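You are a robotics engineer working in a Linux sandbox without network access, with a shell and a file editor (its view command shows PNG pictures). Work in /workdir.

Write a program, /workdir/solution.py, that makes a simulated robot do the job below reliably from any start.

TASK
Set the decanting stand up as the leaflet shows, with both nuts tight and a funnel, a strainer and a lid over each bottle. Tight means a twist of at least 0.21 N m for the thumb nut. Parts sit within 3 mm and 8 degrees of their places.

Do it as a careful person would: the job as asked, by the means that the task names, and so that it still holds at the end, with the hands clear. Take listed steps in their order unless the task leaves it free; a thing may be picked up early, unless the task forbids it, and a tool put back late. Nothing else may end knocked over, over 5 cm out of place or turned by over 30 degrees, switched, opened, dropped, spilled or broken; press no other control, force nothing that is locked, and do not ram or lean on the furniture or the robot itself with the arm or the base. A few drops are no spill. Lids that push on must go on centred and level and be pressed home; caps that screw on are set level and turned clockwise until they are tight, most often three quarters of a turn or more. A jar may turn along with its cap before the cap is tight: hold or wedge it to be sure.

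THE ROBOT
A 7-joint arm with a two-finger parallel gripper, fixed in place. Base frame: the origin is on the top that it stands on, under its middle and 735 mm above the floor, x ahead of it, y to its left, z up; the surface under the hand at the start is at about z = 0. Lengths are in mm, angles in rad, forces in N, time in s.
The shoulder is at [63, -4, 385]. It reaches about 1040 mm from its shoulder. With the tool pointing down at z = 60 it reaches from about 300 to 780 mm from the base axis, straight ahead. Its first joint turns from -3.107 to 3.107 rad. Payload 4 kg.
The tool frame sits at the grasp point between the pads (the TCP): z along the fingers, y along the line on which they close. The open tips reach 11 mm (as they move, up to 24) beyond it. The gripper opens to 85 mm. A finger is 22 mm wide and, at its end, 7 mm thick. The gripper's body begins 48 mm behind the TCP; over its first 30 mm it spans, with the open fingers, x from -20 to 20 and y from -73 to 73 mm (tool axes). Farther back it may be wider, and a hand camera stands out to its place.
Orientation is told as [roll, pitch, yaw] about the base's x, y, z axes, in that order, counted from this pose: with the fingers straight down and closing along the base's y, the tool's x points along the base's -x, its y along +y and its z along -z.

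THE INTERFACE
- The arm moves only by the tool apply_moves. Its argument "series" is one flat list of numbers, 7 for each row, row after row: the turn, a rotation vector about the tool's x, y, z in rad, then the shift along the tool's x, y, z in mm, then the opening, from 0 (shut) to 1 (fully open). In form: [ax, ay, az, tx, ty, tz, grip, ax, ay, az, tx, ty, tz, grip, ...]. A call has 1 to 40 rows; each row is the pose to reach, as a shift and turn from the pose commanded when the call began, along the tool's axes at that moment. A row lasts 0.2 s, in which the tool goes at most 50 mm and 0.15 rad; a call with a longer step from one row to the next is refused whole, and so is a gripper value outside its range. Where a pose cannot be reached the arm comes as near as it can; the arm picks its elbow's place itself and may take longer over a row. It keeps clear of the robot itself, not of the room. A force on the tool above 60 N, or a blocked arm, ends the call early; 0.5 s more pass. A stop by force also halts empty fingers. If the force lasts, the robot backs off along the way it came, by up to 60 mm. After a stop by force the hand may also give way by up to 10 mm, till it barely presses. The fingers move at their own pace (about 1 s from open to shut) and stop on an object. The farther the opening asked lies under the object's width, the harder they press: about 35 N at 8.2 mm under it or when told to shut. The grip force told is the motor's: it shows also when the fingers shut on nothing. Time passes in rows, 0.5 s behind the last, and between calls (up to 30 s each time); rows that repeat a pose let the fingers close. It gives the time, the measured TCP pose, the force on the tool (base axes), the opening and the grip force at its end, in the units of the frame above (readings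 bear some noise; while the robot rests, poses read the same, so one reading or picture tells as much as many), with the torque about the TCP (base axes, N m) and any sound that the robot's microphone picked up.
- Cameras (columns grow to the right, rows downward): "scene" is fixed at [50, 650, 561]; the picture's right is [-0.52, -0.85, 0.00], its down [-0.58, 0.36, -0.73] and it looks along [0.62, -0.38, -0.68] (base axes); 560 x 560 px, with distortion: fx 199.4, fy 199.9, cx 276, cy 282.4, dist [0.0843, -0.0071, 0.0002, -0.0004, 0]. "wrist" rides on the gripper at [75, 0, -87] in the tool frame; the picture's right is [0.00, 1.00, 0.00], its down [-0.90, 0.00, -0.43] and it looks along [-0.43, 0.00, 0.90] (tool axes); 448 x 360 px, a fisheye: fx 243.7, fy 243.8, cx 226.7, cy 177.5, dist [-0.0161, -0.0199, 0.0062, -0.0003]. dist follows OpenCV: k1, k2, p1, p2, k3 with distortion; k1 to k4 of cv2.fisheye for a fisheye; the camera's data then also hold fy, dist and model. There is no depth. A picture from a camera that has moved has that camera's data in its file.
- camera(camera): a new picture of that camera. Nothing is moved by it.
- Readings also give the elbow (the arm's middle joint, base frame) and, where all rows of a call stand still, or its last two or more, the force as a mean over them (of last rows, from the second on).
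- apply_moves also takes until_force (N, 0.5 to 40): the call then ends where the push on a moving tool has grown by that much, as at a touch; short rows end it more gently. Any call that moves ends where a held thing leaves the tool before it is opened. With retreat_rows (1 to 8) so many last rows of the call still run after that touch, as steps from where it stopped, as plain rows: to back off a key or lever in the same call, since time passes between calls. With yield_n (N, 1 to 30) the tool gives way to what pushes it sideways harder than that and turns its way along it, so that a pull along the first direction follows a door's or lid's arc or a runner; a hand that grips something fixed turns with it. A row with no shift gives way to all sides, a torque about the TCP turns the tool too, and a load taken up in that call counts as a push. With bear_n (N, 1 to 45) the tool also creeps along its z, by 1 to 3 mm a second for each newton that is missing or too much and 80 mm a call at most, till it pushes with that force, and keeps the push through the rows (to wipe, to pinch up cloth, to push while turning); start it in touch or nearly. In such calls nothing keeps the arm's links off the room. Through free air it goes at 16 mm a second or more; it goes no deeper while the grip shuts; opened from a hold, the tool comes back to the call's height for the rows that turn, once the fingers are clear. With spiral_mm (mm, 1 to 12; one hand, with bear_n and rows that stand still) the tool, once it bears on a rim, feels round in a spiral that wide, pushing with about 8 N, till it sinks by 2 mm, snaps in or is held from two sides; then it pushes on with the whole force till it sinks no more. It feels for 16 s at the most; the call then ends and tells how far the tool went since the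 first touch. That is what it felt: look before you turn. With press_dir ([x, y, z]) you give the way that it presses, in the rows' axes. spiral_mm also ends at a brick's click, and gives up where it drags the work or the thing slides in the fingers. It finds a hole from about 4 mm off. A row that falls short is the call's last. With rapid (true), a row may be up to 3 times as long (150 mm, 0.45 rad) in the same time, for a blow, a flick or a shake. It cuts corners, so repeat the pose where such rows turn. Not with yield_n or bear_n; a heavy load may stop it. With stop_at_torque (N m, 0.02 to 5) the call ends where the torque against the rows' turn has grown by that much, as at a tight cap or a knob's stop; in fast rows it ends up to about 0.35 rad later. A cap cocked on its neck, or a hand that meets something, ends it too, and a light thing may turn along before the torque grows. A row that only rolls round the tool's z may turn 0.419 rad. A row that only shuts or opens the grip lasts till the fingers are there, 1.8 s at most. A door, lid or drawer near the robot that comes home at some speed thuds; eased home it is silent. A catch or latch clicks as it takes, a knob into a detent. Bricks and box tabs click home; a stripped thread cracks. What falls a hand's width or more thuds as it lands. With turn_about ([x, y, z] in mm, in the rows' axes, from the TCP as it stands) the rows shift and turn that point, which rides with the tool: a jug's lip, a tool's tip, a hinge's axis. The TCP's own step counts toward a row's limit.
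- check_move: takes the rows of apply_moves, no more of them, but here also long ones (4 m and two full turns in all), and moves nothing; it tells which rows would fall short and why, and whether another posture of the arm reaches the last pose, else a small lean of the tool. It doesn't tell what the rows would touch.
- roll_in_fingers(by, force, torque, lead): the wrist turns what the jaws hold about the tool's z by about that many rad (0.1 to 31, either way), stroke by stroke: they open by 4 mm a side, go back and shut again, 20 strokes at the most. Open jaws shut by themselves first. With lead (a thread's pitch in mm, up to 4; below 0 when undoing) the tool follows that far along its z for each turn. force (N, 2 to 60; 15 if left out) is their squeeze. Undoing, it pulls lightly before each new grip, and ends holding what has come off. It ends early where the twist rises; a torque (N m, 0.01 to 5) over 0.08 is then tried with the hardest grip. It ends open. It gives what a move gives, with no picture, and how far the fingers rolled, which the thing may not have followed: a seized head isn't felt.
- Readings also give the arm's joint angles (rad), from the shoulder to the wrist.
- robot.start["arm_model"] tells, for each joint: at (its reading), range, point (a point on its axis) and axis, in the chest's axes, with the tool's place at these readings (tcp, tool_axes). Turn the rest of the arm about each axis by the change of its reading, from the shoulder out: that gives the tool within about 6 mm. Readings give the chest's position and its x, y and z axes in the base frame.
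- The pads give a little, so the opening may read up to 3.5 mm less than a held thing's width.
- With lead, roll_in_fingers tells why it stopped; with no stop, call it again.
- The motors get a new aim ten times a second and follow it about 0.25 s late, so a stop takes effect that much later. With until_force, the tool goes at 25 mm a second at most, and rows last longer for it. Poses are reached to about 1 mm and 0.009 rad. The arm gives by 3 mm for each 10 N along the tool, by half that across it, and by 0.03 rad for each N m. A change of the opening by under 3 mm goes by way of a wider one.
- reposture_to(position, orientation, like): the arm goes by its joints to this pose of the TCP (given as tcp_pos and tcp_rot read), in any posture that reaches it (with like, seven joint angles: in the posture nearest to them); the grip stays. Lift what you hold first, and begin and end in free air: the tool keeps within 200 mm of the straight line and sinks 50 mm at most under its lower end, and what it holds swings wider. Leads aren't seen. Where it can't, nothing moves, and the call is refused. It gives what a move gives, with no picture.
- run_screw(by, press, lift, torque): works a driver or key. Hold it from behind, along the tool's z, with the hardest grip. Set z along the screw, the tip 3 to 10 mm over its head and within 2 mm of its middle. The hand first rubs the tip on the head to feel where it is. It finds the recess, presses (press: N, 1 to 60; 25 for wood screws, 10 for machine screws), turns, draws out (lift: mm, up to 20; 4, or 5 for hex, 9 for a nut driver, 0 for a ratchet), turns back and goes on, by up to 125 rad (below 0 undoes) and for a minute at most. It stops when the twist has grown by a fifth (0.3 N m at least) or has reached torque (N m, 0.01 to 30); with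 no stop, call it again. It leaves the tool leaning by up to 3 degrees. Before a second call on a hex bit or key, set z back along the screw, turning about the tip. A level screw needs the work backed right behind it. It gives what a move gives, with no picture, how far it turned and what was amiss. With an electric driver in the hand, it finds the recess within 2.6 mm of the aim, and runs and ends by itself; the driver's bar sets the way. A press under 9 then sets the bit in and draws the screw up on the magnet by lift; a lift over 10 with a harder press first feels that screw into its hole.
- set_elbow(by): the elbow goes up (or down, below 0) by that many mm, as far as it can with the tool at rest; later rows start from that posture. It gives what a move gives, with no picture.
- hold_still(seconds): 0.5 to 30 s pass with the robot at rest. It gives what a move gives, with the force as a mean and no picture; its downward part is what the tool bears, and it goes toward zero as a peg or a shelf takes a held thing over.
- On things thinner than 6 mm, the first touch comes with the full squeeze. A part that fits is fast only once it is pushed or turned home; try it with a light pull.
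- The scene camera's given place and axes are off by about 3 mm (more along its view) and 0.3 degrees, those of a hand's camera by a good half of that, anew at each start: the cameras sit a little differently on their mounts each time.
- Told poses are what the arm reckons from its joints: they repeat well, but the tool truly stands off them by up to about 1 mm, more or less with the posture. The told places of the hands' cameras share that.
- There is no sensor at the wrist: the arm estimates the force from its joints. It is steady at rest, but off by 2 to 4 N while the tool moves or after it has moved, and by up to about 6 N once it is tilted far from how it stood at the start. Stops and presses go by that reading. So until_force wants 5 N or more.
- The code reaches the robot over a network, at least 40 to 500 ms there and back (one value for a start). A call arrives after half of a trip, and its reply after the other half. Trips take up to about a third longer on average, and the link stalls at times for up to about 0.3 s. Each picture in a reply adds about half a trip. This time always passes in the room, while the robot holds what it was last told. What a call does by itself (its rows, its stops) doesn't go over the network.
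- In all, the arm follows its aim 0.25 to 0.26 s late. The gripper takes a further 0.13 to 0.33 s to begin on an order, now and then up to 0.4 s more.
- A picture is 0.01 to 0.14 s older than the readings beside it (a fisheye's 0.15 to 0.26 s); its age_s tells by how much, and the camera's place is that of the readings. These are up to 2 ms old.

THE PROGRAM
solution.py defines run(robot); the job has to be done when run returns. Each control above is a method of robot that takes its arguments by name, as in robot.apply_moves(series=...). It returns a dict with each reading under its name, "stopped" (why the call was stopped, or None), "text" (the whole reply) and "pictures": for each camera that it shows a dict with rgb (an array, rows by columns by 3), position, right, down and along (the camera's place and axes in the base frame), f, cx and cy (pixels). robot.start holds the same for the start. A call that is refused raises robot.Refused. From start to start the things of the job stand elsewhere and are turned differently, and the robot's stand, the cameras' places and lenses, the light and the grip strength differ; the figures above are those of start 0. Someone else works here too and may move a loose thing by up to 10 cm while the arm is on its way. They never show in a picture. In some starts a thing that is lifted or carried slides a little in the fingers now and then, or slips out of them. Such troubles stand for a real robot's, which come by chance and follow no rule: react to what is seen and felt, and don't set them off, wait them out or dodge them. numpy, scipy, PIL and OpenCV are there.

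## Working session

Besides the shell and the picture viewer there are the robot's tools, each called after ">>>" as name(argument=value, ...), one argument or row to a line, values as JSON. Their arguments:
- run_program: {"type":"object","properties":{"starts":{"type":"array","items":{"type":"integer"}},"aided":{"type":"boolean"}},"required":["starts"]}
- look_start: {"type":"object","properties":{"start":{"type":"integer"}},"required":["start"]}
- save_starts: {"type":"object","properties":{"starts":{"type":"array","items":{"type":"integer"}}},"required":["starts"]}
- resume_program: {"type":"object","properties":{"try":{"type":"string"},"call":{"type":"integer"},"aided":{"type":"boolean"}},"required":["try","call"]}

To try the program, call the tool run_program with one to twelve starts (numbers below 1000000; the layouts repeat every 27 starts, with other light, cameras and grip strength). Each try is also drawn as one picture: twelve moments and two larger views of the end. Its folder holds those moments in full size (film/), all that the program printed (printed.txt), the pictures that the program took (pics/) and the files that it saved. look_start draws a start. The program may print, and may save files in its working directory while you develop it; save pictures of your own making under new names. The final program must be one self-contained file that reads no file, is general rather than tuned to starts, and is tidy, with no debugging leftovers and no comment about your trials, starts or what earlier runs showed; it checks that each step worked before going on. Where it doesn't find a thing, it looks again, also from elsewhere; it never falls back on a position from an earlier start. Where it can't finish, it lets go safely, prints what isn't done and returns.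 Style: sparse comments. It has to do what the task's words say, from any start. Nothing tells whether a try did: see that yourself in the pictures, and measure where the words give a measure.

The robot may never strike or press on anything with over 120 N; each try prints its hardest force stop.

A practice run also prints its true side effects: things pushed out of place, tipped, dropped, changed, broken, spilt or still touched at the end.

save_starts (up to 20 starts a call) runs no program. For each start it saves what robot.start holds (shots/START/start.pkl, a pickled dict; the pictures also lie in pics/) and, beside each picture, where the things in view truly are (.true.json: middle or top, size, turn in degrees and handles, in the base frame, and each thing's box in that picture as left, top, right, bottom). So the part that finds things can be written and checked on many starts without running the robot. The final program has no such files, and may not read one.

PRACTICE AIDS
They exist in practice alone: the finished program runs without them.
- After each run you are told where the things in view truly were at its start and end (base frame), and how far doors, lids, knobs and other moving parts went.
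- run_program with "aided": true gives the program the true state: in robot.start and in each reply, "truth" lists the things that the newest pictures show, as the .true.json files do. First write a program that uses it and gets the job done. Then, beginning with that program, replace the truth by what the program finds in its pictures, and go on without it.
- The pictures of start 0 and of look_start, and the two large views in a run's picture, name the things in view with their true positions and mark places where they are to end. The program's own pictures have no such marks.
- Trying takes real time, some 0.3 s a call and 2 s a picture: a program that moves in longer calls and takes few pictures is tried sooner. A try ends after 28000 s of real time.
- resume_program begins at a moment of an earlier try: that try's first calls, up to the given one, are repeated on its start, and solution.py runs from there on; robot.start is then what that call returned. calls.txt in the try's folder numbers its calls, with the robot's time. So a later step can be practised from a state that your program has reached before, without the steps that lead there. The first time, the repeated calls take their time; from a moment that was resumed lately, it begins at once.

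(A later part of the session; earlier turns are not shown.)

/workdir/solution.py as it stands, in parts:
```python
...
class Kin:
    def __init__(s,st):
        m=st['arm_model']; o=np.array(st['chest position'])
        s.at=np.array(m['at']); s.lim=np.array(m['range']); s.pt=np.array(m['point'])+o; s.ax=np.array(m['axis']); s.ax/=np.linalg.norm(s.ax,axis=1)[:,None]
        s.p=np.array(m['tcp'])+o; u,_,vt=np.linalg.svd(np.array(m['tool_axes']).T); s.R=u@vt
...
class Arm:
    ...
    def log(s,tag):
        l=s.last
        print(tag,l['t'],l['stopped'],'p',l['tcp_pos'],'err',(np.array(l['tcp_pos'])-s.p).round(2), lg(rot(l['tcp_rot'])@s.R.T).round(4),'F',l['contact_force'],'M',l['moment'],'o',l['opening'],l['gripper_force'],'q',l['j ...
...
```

View /workdir/tmp/b.png

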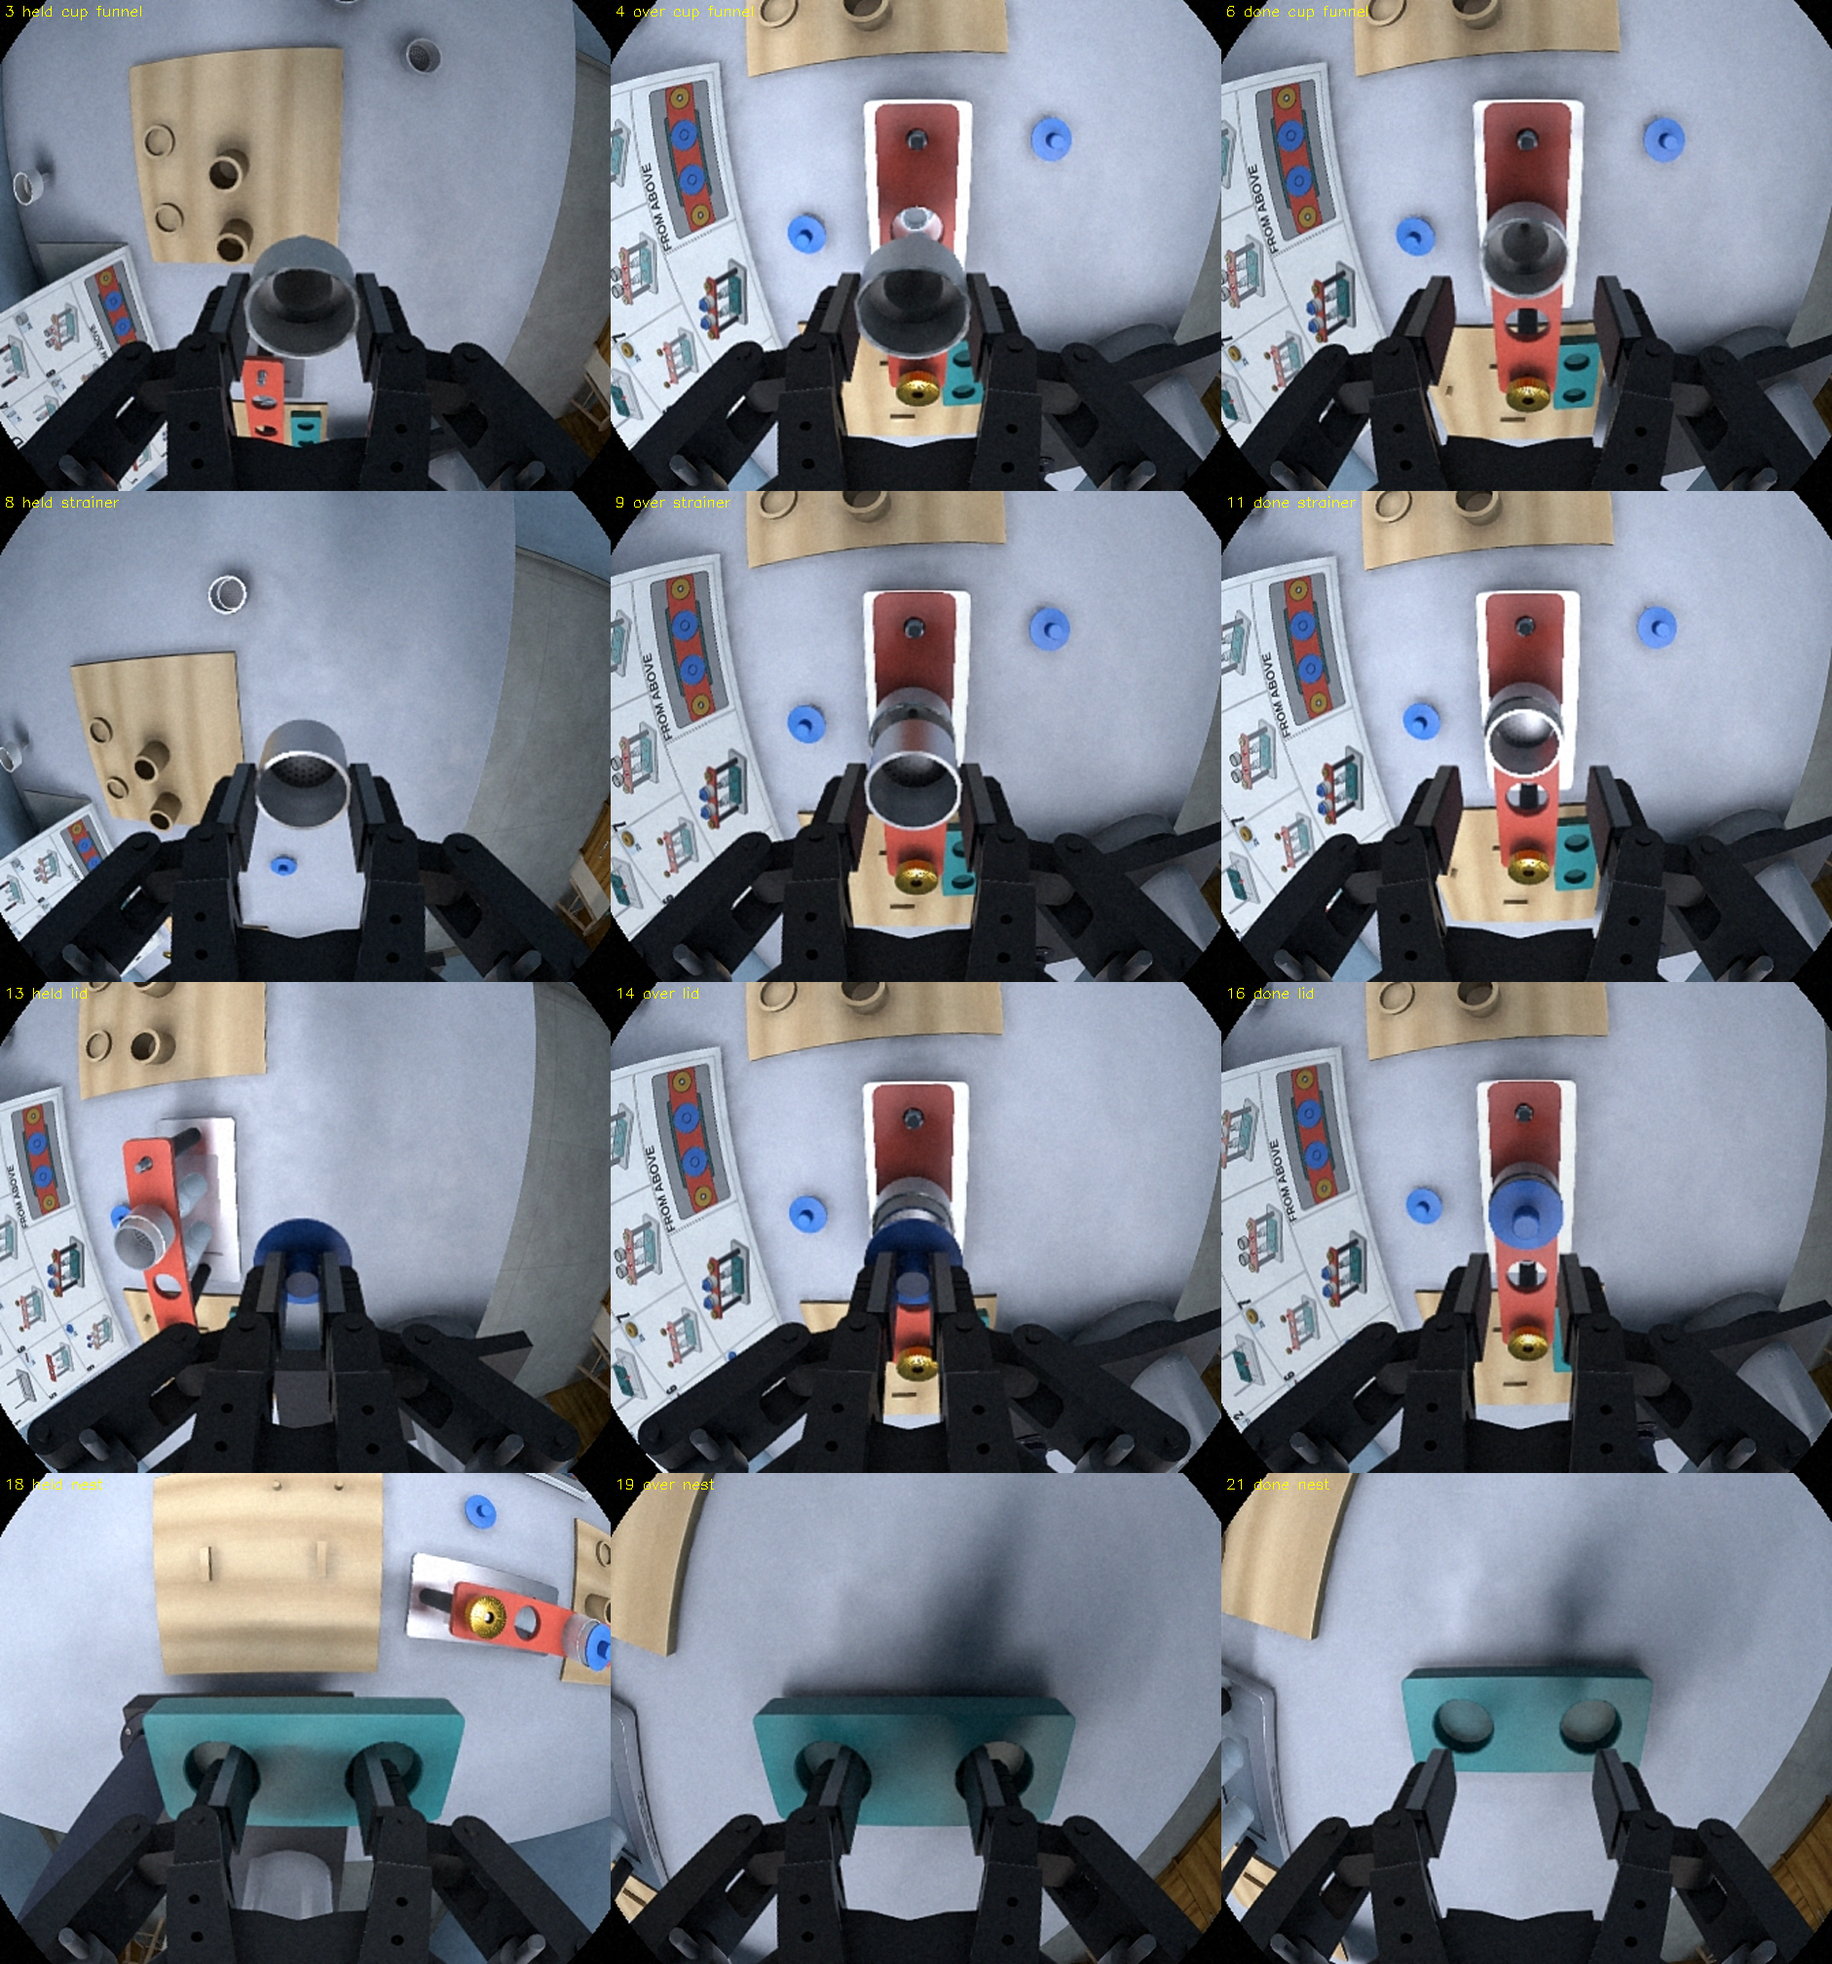

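View /workdir/tmp/a.png

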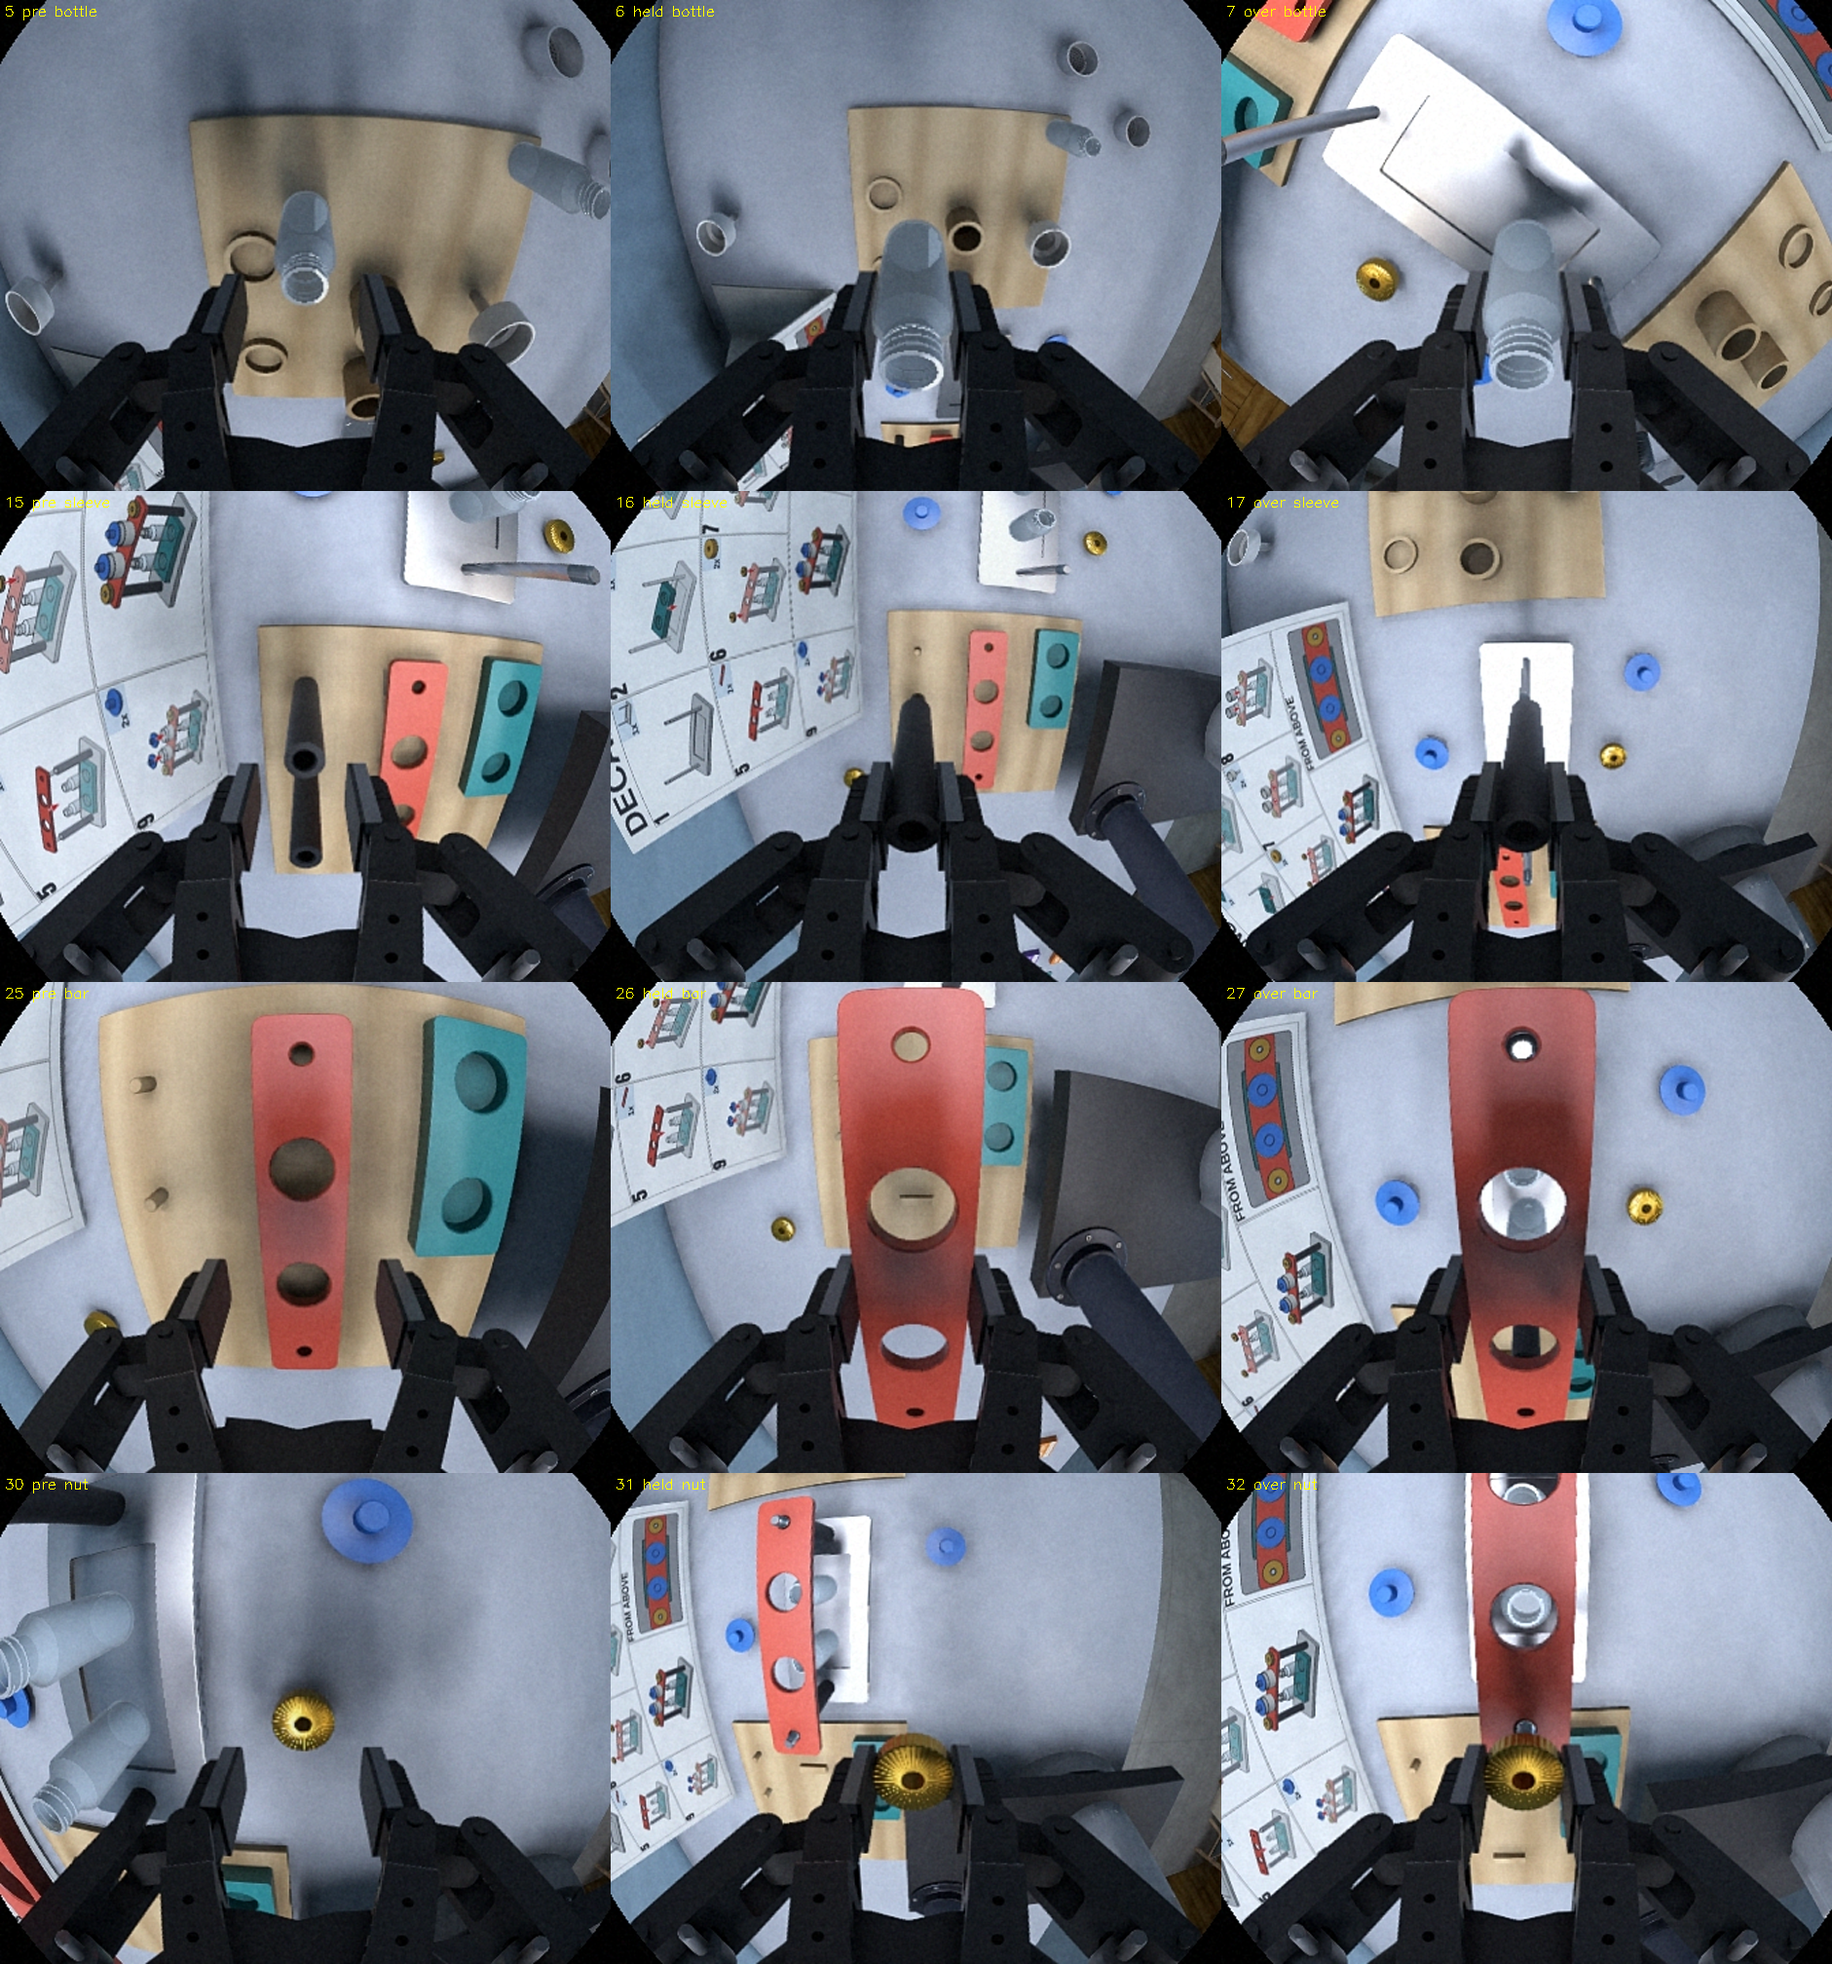

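```bash
mkdir -p /workdir/src && cd /workdir && cat > src/a_geom.py <<'E'
"""Sets up the decanting stand: finds the parts with the hand camera and fits them in the leaflet's order."""
import itertools

import cv2
import numpy as np
from scipy.spatial.transform import Rotation

cv2.setNumThreads(1)
X, Y, Z = np.eye(3)
TAU = 2 * np.pi


# ---------------------------------------------------------------- poses

def turn(vector):
    return Rotation.from_rotvec(vector).as_matrix()


def turn_of(matrix):
    return Rotation.from_matrix(matrix).as_rotvec()


def pose(place=(0, 0, 0), axes=np.eye(3)):
    T = np.zeros(np.broadcast_shapes(np.shape(place)[:-1], np.shape(axes)[:-2]) + (4, 4))
    T[..., :3, :3], T[..., :3, 3], T[..., 3, 3] = axes, place, 1
    return T


def inverse(T):
    return np.linalg.inv(T)


def moved(T, points):
    points = np.asarray(points)
    shift = T[..., None, :3, 3] if points.ndim > 1 else T[..., :3, 3]
    return points @ np.swapaxes(T[..., :3, :3], -1, -2) + shift


def norm(v):
    return np.sqrt(np.sum(np.square(v), -1))


def unit(v):
    return v / (norm(v)[..., None] + 1e-12)


def wrap(angle):
    return (angle + np.pi) % TAU - np.pi


def heading(angle):
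    return np.stack([np.cos(angle), np.sin(angle), 0 * angle], -1)


def tipped(axis):
    """The least turn that takes z to the axis."""
    hinge = np.cross(Z, axis) + 1e-9 * X
    return turn(unit(hinge) * np.arctan2(norm(hinge), axis[..., 2])[..., None])


def yaw_of(T):
    return np.arctan2(T[..., 1, 0], T[..., 0, 0])


def grid(*axes):
    return np.stack(np.meshgrid(*axes, indexing='ij'), -1).reshape(-1, len(axes))


def span(low, high, step):
    return np.linspace(low, high, int(np.ceil(abs(high - low) / step)) + 1)

E
cat > src/b_shapes.py <<'E'

# ---------------------------------------------------------------- shapes

def loop(half_x, half_y, corner, step):
    """Points round a rounded rectangle and its outward normals."""
    signs = np.array([[1, 1, 0], [-1, 1, 0], [-1, -1, 0], [1, -1, 0]])
    hubs = signs * [half_x - corner, half_y - corner, 0]
    points, normals = [], []
    for k in range(4):
        n = max(round(corner * TAU / 4 / step), 3 if corner > 3 else 0)
        normals.append(heading((k + (np.arange(n) + .5) / max(n, 1)) * TAU / 4))
        points.append(hubs[k] + corner * normals[-1])
        side = hubs[(k + 1) % 4] - hubs[k]
        n = round(norm(side) / step)
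        normals.append(heading(np.full(n, (k + 1) * TAU / 4)))
        points.append(hubs[k] + corner * normals[-1] + np.outer((np.arange(n) + .5) / max(n, 1), side))
    return np.vstack(points), np.vstack(normals)


class Solid:
    """Has edges: rows of point, tangent and the normals of the two faces that meet there."""

    def outline(self, eye):
        point, tangent, first, second = np.swapaxes(self.edges, 0, 1)
        facing = [np.sum((eye - point) * normal, 1) > 0 for normal in (first, second)]
        seen = facing[0] | facing[1]
        return point[seen], tangent[seen], np.where(facing[0] & facing[1], .6, 1)[seen]


class Lathe(Solid):
    """A turned solid, given by its half section (r, z), counter-clockwise."""

    def __init__(self, section, at=(0, 0), step=2.5):
        self.at, self.step = np.array([*at, 0.]), step
        self.start = np.array(section, float)
        self.run = np.roll(self.start, -1, 0) - self.start
        self.normal = unit(self.run[:, ::-1] * [1, -1])
        edges, skin = [], []
        for (r, z), run, before, after in zip(self.start, self.run, np.roll(self.normal, 1, 0), self.normal):
            if r > 0 and before @ after < .9:
                point, out = loop(r, r, r, step)
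                faces = [nr * out + nz * Z for nr, nz in (before, after)]
                edges.append(np.stack([self.at + point + z * Z, np.cross(Z, out), *faces], 1))
            for rr, zz in (r, z) + np.outer(span(0, 1, 2.5 / norm(run))[:-1], run):
                skin.append(self.at + heading(span(0, TAU, 2.5 / (rr + .1))) * rr + zz * Z)
        self.edges, self.skin = np.vstack(edges), np.vstack(skin)

    def outline(self, eye):
        parts = [super().outline(eye)]
        eye = eye - self.at
        for start, run, (nr, nz) in zip(self.start, self.run, self.normal):
            n = round(norm(run) / self.step)
            cos = (nr * start[0] - nz * (eye[2] - start[1])) / (nr * norm(eye[:2]) + 1e-9)
            if nr > .1 and n and abs(cos) < 1:
                r, z = (start + np.outer((np.arange(n) + .5) / n, run)).T
                for out in heading(np.arctan2(eye[1], eye[0]) + np.arccos(cos) * np.array([-1, 1])):
                    tangent = np.tile(nr * Z - nz * out, (n, 1))
                    parts.append((self.at + np.outer(r, out) + np.outer(z, Z), tangent, np.ones(n)))
        return [np.concatenate(column) for column in zip(*parts)]

    def hides(self, points, eye):
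        p, d = (points - self.at).T[:, :, None], unit(eye - points).T[:, :, None]
        nr, nz = self.normal.T
        offset = np.sum(self.normal * self.start, 1) - nz * p[2]
        a = nr ** 2 * (d[0] ** 2 + d[1] ** 2) - (nz * d[2]) ** 2 + 1e-12
        b = nr ** 2 * (p[0] * d[0] + p[1] * d[1]) + offset * nz * d[2]
        c = nr ** 2 * (p[0] ** 2 + p[1] ** 2) - offset ** 2
        t = (-b + np.sqrt(np.maximum(b * b - a * c, 0)) * np.array([-1, 1])[:, None, None]) / a
        r = np.hypot(p[0] + t * d[0], p[1] + t * d[1]) - self.start[:, 0]
        z = p[2] + t * d[2] - self.start[:, 1]
        share = (r * self.run[:, 0] + z * self.run[:, 1]) / norm(self.run) ** 2
        return ((t > .7) & (abs(r * nr + z * nz) < .01) & (share >= 0) & (share <= 1)).any((0, 2))


class Plate(Solid):
    """A slab with rounded corners. Its holes are (x, half x, half y, corner radius, depth)."""

    def __init__(self, half_x, half_y, corner, foot, top, holes=(), at=(0, 0), step=2.5):
        self.at, self.holes = np.array([*at, 0.]), holes
        self.low, self.high = self.at + [-half_x, -half_y, foot], self.at + [half_x, half_y, top]
        point, out = loop(half_x, half_y, corner, step)
        rims = [(point + top * Z, out, Z), (point + foot * Z, out, -Z)]
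        for x, *size, depth in holes:
            point, out = loop(*size, step)
            rims.append((point + [x, 0, top], -out, Z))
            rims.append((point + [x, 0, top - depth], -out, Z if depth < top - foot else -Z))
        self.edges = np.vstack([np.stack([self.at + point, np.cross(Z, out), out, cap + 0 * out], 1)
                                for point, out, cap in rims])
        self.skin = box_skin(self.low, self.high, 2.5)
        self.skin = self.skin[~self.in_hole(self.skin)]

    def in_hole(self, points):
        inside = np.zeros(points.shape[:-1], bool)
        for x, half_x, half_y, corner, depth in self.holes:
            off = np.maximum(abs(points[..., :2] - self.at[:2] - [x, 0]) - [half_x - corner, half_y - corner], 0)
            inside |= (norm(off) < corner + .1) & (points[..., 2] > self.high[2] - depth - .1)
        return inside

    def hides(self, points, eye):
        d = unit(eye - points) + 1e-9
        ends = (np.array([self.low + .2, self.high - .2])[:, None] - points) / d
        enter, leave = np.maximum(ends.min(0).max(1), 0), ends.max(0).min(1)
        t = enter + np.linspace(0, 1, 4)[:, None] * (leave - enter)
        inside = points + t[..., None] * d
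        corner = (abs(inside - (self.low + self.high) / 2) > (self.high - self.low) / 2 - 3)[..., :2].all(-1)
        return (leave > enter + .5) & ~(self.in_hole(inside) | corner).all(0)


def box_skin(low, high, step):
    axes = [span(a, b, step) for a, b in zip(low, high)]
    return np.vstack([grid(*axes[:k], [low[k], high[k]], *axes[k + 1:]) for k in range(3)])


class Shape:
    def __init__(self, name, colour, *solids):
        self.name, self.colour, self.solids = name, colour, solids
        self.round = len(solids) == 1 and isinstance(solids[0], Lathe)
        self.skin = np.vstack([solid.skin for solid in solids])
        self.low, self.high = self.skin.min(0), self.skin.max(0)
        self.centre = (self.low + self.high) / 2
        self.radius = norm(self.skin - self.centre).max()
        self.known = {}

    def hides(self, points, eye):
        return np.any([solid.hides(points, eye) for solid in self.solids], 0)

    def outline(self, eye):
        """The edges seen from the eye: points, tangents and weights."""
        columns = [np.concatenate(c) for c in zip(*(solid.outline(eye) for solid in self.solids))]
        seen = ~self.hides(columns[0], eye)
        return [column[seen] for column in columns]

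    def sketch(self, eye):
        """A thinned outline for searching, shared among like views."""
        ray = eye - self.centre
        rise, bearing = np.arctan2(ray[2], norm(ray[:2])), np.arctan2(ray[1], ray[0])
        key = round(rise / .06), 0 if self.round else round(bearing / .15), round(np.log(norm(ray)) / .3)
        if key not in self.known:
            way = heading(key[1] * .15) * np.cos(key[0] * .06) + Z * np.sin(key[0] * .06)
            columns = self.outline(self.centre + way * np.exp(key[2] * .3))
            pick = np.linspace(0, len(columns[0]) - 1, 60 if self.round else 110).astype(int)
            self.known[key] = [column[pick] for column in columns]
        points, tangents, weights = self.known[key]
        cos, sin = (np.cos(bearing), np.sin(bearing)) if self.round else (1, 0)
        spin = np.array([[cos, sin, 0], [-sin, cos, 0], [0, 0, 1]])
        return points @ spin, tangents @ spin, weights


def tube(outer, inner, foot, top, **where):
    return Lathe([(inner, foot), (outer, foot), (outer, top), (inner, top)], **where)


def bores(x, radius, depth):
    return [(side * x, radius, radius, radius, depth) for side in (-1, 1)]


POST_X, BOTTLE_X, POST_TOP, BOARD_TOP = 82, 31, 139, 8
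BASE = Shape('base', 'grey', Plate(100, 45, 5, 0, 14, [(0, 61, 27, 1, 4)]),
             *(tube(4, 0, 14, POST_TOP, at=(x, 0)) for x in (-POST_X, POST_X)))
NEST = Shape('nest', 'teal', Plate(60, 26, 4, 0, 16, bores(BOTTLE_X, 15, 13)))
BAR = Shape('bar', 'red', Plate(100, 21, 5, 0, 8, bores(BOTTLE_X, 14, 8) + bores(POST_X, 4.75, 8)))
SLEEVE = Shape('sleeve', 'black', tube(9, 5.2, 0, 102))
NUT = Shape('nut', 'brass', tube(15, 4.2, 0, 14))
BOTTLE = Shape('bottle', 'grey', Lathe([(0, 0), (14, 0), (14, 58), (10, 66), (10, 80), (8, 80), (8, 66), (0, 66)]))
FUNNEL = Shape('funnel', 'grey', Lathe([(3.5, 0), (5.5, 0), (5.5, 28), (13, 40), (21.5, 40), (21.5, 62), (19.5, 62),
                                        (19.5, 42), (12, 42), (3.5, 28)]))
STRAINER = Shape('strainer', 'grey', Lathe([(0, 0), (18.5, 0), (18.5, 29), (17, 29), (17, 2), (0, 2)]))
LID = Shape('lid', 'blue', Lathe([(0, 0), (16, 0), (16, 6), (20, 6), (20, 9), (7, 9), (7, 22), (0, 22)]))
SLAB = Plate(120, 115, 0, 0, BOARD_TOP, step=6)
BOARD = Shape('board', 'wood', SLAB)


class Thing:
    """A shape at a pose. The pose of a held thing is in the tool's frame."""

    def __init__(self, shape, T, held=False):
        self.shape, self.T, self.held = shape, T, held

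    @property
    def centre(self):
        return moved(self.T, self.shape.centre)

    @property
    def axis(self):
        return self.T[:3, 2]

    def seen_at(self, view):
        return view.tool @ self.T if self.held else self.T


def hand_boxes(opening):
    """The hand as boxes (low and high corner) in the tool's frame."""
    h, tip = opening / 2, tip_reach(opening)
    side = [((-11, h, tip - 7), (11, h + 7, tip)), ((-11, h, tip - 38), (11, h + 13.5, tip - 7)),
            ((-14, h, tip - 58), (14, h + 32, tip - 38)), ((-19, 0, -100), (19, 65 + opening / 7, -48))]
    other = [((a[0], -b[1], a[2]), (b[0], -a[1], b[2])) for a, b in side]
    rest = [((-58, -19, -120), (-28, 19, -80)), ((38, -16, -140), (104, 16, -80)), ((36, -48, -200), (90, 48, -138))]
    return np.array(side + other + rest, float)


def tip_reach(opening):
    return 24 - .92 * (57.15 - np.sqrt(57.15 ** 2 - (opening / 2 - 4.9) ** 2))

E
cat > src/c_view.py <<'E'

# ---------------------------------------------------------------- pictures

BINS = 8


def sample(image, uv):
    uv = np.asarray(uv, np.float32)
    flat = uv.reshape(-1, uv.shape[-2], 2)
    values = cv2.remap(image, flat, None, cv2.INTER_LINEAR, borderMode=cv2.BORDER_REPLICATE)
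    return values.reshape(uv.shape[:-1] + image.shape[2:])


def blur(image, sigma):
    return cv2.GaussianBlur(image, (0, 0), sigma)


def camera_pose(picture):
    u, _, vt = np.linalg.svd(np.array([picture[k] for k in ('right', 'down', 'along')]).T)
    return pose(picture['position'], u @ vt)


class Mount:
    """The hand camera's pose on the tool, as told and as measured."""

    def __init__(self, told):
        self.told, self.T = told, told


class View:
    def __init__(self, picture, mount, opening):
        self.mount, self.rgb = mount, picture['rgb']
        self.tool = camera_pose(picture) @ inverse(mount.told)
        self.focus = np.array([picture['f'], picture['fy']], np.float32)
        self.middle = np.array([picture['cx'], picture['cy']], np.float32)
        self.dist = [float(k) for k in picture['dist']]
        self.size = np.array(self.rgb.shape[1::-1])
        self.smooth = blur(self.rgb.astype(np.float32), .7)
        self.free = self.clear_of_hand(opening)
        self.grain = 2.5 * np.median(self.slopes()[0][self.free])
        self.maps = None

    @property
    def camera(self):
        return self.tool @ self.mount.T

    @property
    def eye(self):
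        return self.camera[:3, 3]

    def pixels(self, local):
        r = np.hypot(local[..., 0], local[..., 1]) + 1e-6
        angle = np.minimum(np.arctan2(r, local[..., 2]), 1.5)
        a, k = angle * angle, self.dist
        scale = angle * (1 + a * (k[0] + a * (k[1] + a * (k[2] + a * k[3])))) / r
        return local[..., :2] * scale[..., None] * self.focus + self.middle

    def project(self, points):
        return self.pixels(moved(inverse(self.camera), points))

    def index(self, uv):
        u, v = (np.clip(uv[..., k] + .5, 0, self.size[k] - 1).astype(np.int32) for k in (0, 1))
        return v, u

    def sees(self, uv):
        return self.free[self.index(uv)]

    def clear_of_hand(self, opening):
        dark = (self.smooth.max(2) < 14).astype(np.uint8)
        rows, columns = np.indices(dark.shape)
        mask = dark & (np.hypot(columns - self.middle[0], rows - self.middle[1]) > .5 * self.size[0])
        mask[[0, -1]], mask[:, [0, -1]] = 1, 1
        mask = cv2.dilate(mask, np.ones((5, 5)))
        for low, high in hand_boxes(opening)[:8]:
            corners = self.pixels(moved(inverse(self.mount.T), box_skin(low - .5, high + .5, 15)))
            cv2.fillConvexPoly(mask, cv2.convexHull(corners.round().astype(np.int32)), 1)
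        return cv2.dilate(mask, np.ones((5, 5))) == 0

    def slopes(self):
        """Strength and direction of the colour gradient."""
        gx, gy = (cv2.Sobel(self.smooth, -1, *order, scale=1 / 8) for order in ((1, 0), (0, 1)))
        xx, xy, yy = (gx * gx).sum(2), (gx * gy).sum(2), (gy * gy).sum(2)
        return np.sqrt((xx + yy + np.hypot(xx - yy, 2 * xy)) / 2), np.arctan2(2 * xy, xx - yy) / 2

    def edges_across(self, uv, normal, reach):
        """Offsets and strengths of the edges on each point's normal."""
        steps = np.arange(-reach - 1, reach + 1.1, .5)
        line = uv[:, None] + steps[:, None] * normal[:, None]
        along = normal[:, None, ::-1] * [1, -1]
        profile = sum(sample(self.smooth, line + k * along) for k in (-1, 0, 1)) / 3
        slope = norm(profile[:, 2:] - profile[:, :-2])
        left, mid, right = slope[:, :-2], slope[:, 1:-1], slope[:, 2:]
        peak = (mid > left) & (mid >= right) & self.sees(line[:, 2:-2])
        offset = steps[2:-2] + .25 * np.where(peak, (right - left) / np.maximum(2 * mid - left - right, 1e-6), 0)
        strength = mid ** 4 / (mid ** 4 + (.8 * self.grain) ** 4)
        return offset, peak * strength * np.sqrt(mid / (mid.max(1, keepdims=True) + 1e-6))


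def visible_edges(thing, view, others):
    """Points, pixels, image normals and weights of the thing's edges that the view shows."""
    T = thing.seen_at(view)
    points, tangents, weights = thing.shape.outline(moved(inverse(T), view.eye))
    points, tangents = moved(T, points), tangents @ T[:3, :3].T
    uv = view.project(points)
    along = view.project(points + .5 * tangents) - uv
    seen = view.sees(uv)
    rays = unit(points - view.eye)
    for other in others:
        if other is not thing:
            T = other.seen_at(view)
            near = seen & (norm(np.cross(moved(T, other.shape.centre) - view.eye, rays)) < other.shape.radius)
            if near.any():
                back = inverse(T)
                seen[near] = ~other.shape.hides(moved(back, points[near]), moved(back, view.eye))
    weights = weights * np.minimum(norm(along) * 2.5, 1)
    return points[seen], uv[seen], unit(along[seen, ::-1] * [1, -1]), weights[seen]


def in_view(thing, view):
    centre = moved(thing.seen_at(view), thing.shape.centre)
    margin = thing.shape.radius / norm(centre - view.eye) * view.focus
    return (abs(view.project(centre) - view.middle) < view.size / 2 + margin).all()


def fit(groups, views, others=(), reaches=(6, 3, 2), mount_spread=None):
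    """Moves groups of things till their edges lie on those in the views.

    A group is (things, spread): how far it may shift (x, y, z) and turn (x, y, z) from where it is."""
    spreads = [spread for _, spread in groups] + ([mount_spread] if mount_spread else [])
    prior = 1 / np.concatenate(spreads) ** 2
    total = np.zeros(len(prior))
    for reach in reaches:
        blocks = []
        for view, (k, (things, _)) in itertools.product(views, enumerate(groups)):
            for thing in things:
                points, uv, normal, weights = visible_edges(thing, view, others) if in_view(thing, view) else [()] * 4
                if len(points) < 4:
                    continue
                pull = np.stack([np.sum((view.project(points + .1 * e) - uv) * normal, 1) for e in (X, Y, Z)], 1) * 10
                axes = view.tool[:3, :3] if thing.held else np.eye(3)
                hub = moved(things[0].seen_at(view), things[0].shape.centre)
                rows = np.zeros((len(points), len(prior)))
                rows[:, 6 * k:6 * k + 6] = np.hstack([pull @ axes, np.cross(points - hub, pull) @ axes])
                if mount_spread:
                    axes = view.camera[:3, :3]
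                    rows[:, -6:] = -np.hstack([pull @ axes, np.cross(points - view.eye, pull) @ axes])
                blocks.append((rows, weights, *view.edges_across(uv, normal, reach)))
        if not blocks:
            return
        rows, weights, offsets, strengths = (np.concatenate(column) for column in zip(*blocks))
        step = np.zeros(len(prior))
        for sigma in np.geomspace(reach / 2, max(reach / 5, .6), 6):
            shares = strengths * np.exp(-.5 * ((offsets - (rows @ step)[:, None]) / sigma) ** 2)
            shares *= (weights / (shares.sum(1) + .15))[:, None] / (2 + sigma ** 2)
            step = np.linalg.solve(rows.T @ (rows * shares.sum(1)[:, None]) + np.diag(prior),
                                   rows.T @ np.sum(shares * offsets, 1) - prior * total)
        total += step
        for (things, _), change in zip(groups, step.reshape(-1, 6)):
            hub = things[0].centre
            for thing in things:
                thing.T = pose(hub + change[:3], turn(change[3:])) @ pose(-hub) @ thing.T
        if mount_spread:
            views[0].mount.T = views[0].mount.T @ pose(step[-6:-3], turn(step[-3:]))

E
cat > dev/build.py <<'E'
import glob,sys
src=''.join(open(f).read() for f in sorted(glob.glob('/workdir/src/*.py'))).rstrip('\n')+'\n'
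open('/workdir/dev/core.py','w').write(src)
if len(sys.argv)>1:
    extra=''.join('\n\n'+open(f'/workdir/dev/{a}.py').read() for a in sys.argv[1:] if a!='final')
    open('/workdir/solution.py','w').write(src+extra)
print(len(src.splitlines()),'lines')
E
cat > dev/dv.py <<'E'
import pickle,sys,time,json
sys.path.insert(0,'/workdir/dev')
from core import *
np.set_printoptions(precision=2,suppress=True,linewidth=170)
NAMES={'steel stand base':'BASE','bottle nest':'NEST','funnel bar':'BAR','spacer sleeve':'SLEEVE','open frosted bottle':'BOTTLE','cup funnel':'FUNNEL','strainer cup':'STRAINER','dust lid':'LID','thumb nut':'NUT','first parts board':'BOARD','second parts board':'BOARD'}
import core
def load(run,opening=85):
    S=[s for s in pickle.load(open(f'/workdir/runs/{run}/shots.pkl','rb')) if 'wrist' in s['pictures']]
    told=inverse(pose(*S[0]['pose']))@camera_pose(S[0]['pictures']['wrist'])
    m=Mount(told)
    V=[View(s['pictures']['wrist'],m,s.get('opening',opening)) for s in S]
    for v,s in zip(V,S): v.tag=s['tag']; v.truth=s.get('truth',[])
    return V
def truths(V):
    d={}
    for v in V:
        for t in v.truth: d[(t['name'],tuple(t['centre']))]=t
    return list(d.values())
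def things_of(ts):
    out=[]
    for t in ts:
        if t['name'] in NAMES:
            sh=getattr(core,NAMES[t['name']]); c=np.array(t['centre'],float); R=turn(Z*np.radians(t['yaw']))
            if 'board' in t['name']: c[2]=4
            th=Thing(sh,pose(c-R@sh.centre,R)); th.truth=t; out.append(th)
    return out
def overlay(v,things,k=2,box=None,mask=True,others=None):
    im=cv2.resize(v.rgb[...,::-1],None,fx=k,fy=k,interpolation=cv2.INTER_CUBIC)
    if mask:
        cs,_=cv2.findContours(cv2.resize(v.free.astype('u1'),None,fx=k,fy=k,interpolation=0),cv2.RETR_LIST,cv2.CHAIN_APPROX_NONE); cv2.drawContours(im,cs,-1,(255,0,255),1)
    for t in things:
        if not in_view(t,v): continue
        p,uv,n,w=visible_edges(t,v,things if others is None else others)
        for a in (uv+.5)*k-.5: cv2.circle(im,(int(a[0]*8),int(a[1]*8)),8 if k>2.5 else 4,(0,255,0),-1,cv2.LINE_AA,3)
    if box is not None:
        c=v.project(box[0]); h=box[1]; pad=int(400*k)
        im=cv2.copyMakeBorder(im,pad,pad,pad,pad,0); x,y=(c*k).astype(int)+pad; h=int(h*k); im=im[y-h:y+h,x-h:x+h]
    return im
def sheet(ims,cols,name='a'):
    ims=list(ims)
    while len(ims)%cols: ims.append(ims[0]*0)
    cv2.imwrite(f'/workdir/tmp/{name}.png',np.vstack([np.hstack(ims[i:i+cols]) for i in range(0,len(ims),cols)]))
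E
python3 dev/build.py && cat > tmp/t1.py <<'E'
import sys; sys.path.insert(0,'/workdir/dev')
from dv import *
V=load('004_start4'); T=things_of(truths(V))
print(V[0].mount.told)
for t in T: print(t.truth['name'],t.truth['centre'],t.truth['size'],t.truth['yaw'])
t0=time.time()
fit([([t],(1,1,.5,.002,.002,.01)) for t in T],V,T,(8,4,2,2),(2,2,2,.004,.004,.004))
print(time.time()-t0)
m=V[0].mount; print(m.T[:3,3]-m.told[:3,3],turn_of(m.T[:3,:3]@m.told[:3,:3].T)*1000,[round(float(v.grain),1) for v in V])
for t in T: print(t.truth['name'],t.centre-t.truth['centre'])
sheet([overlay(V[i],T,2) for i in (1,3,11,15)],2)
E
python3 tmp/t1.py
```

```text
437 lines
[[ -0.    -0.9   -0.43  73.75]
 [  1.     0.    -0.    -0.34]
 [  0.    -0.43   0.9  -87.68]
 [  0.     0.     0.     1.  ]]
steel stand base [284.0, 297.0, 70.0] [200.0, 90.0, 139.0] -3.0
bottle nest [80.0, 252.0, 16.0] [120.0, 52.0, 16.0] 0.0
funnel bar [35.0, 335.0, 21.0] [200.0, 42.0, 8.0] 0.0
spacer sleeve [110.0, 412.0, 59.0] [18.0, 18.0, 102.0] 0.0
open frosted bottle [646.0, 231.0, 48.0] [28.0, 28.0, 80.0] 48.0
cup funnel [551.0, 597.0, 31.0] [43.0, 43.0, 62.0] 157.0
strainer cup [727.0, 215.0, 15.0] [37.0, 37.0, 29.0] 86.0
dust lid [266.0, 407.0, 11.0] [40.0, 40.0, 22.0] 106.0
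spacer sleeve [50.0, 412.0, 59.0] [18.0, 18.0, 102.0] 0.0
open frosted bottle [606.0, 376.0, 48.0] [28.0, 28.0, 80.0] -71.0
cup funnel [542.0, 248.0, 39.0] [43.0, 43.0, 62.0] 21.0
strainer cup [661.0, 138.0, 15.0] [37.0, 37.0, 29.0] -2.0
dust lid [349.0, 175.0, 11.0] [40.0, 40.0, 22.0] -85.0
thumb nut [254.0, 203.0, 7.0] [30.0, 30.0, 14.0] -93.0
thumb nut [-59.0, 496.0, 7.0] [30.0, 30.0, 14.0] 99.0
1.8136250972747803
[-0.77  2.52  1.58] [-0.42 -3.98  1.64] [8.1, 9.4, 6.0, 6.6, 6.8, 7.7, 5.7, 5.3, 5.6, 6.9, 6.5, 6.8, 7.4, 8.9, 7.2, 7.7]
steel stand base [0.37 0.56 0.13]
bottle nest [-0.17  0.23  0.62]
funnel bar [0.29 0.53 0.72]
spacer sleeve [0.52 0.33 0.66]
open frosted bottle [ 1.54 -0.44 -0.21]
cup funnel [-0.22  0.57 -0.27]
strainer cup [-0.9  -0.03 -0.6 ]
dust lid [ 0.82 -0.21  0.31]
spacer sleeve [0.4  0.35 0.41]
open frosted bottle [ 0.14 -0.7  -0.14]
cup funnel [-0.44 -0.88  0.48]
strainer cup [-0.98 -0.38  0.28]
dust lid [-0.16  0.07  0.5 ]
thumb nut [-0.39  0.48  0.33]
thumb nut [ 0.63  0.46 -0.04]
```

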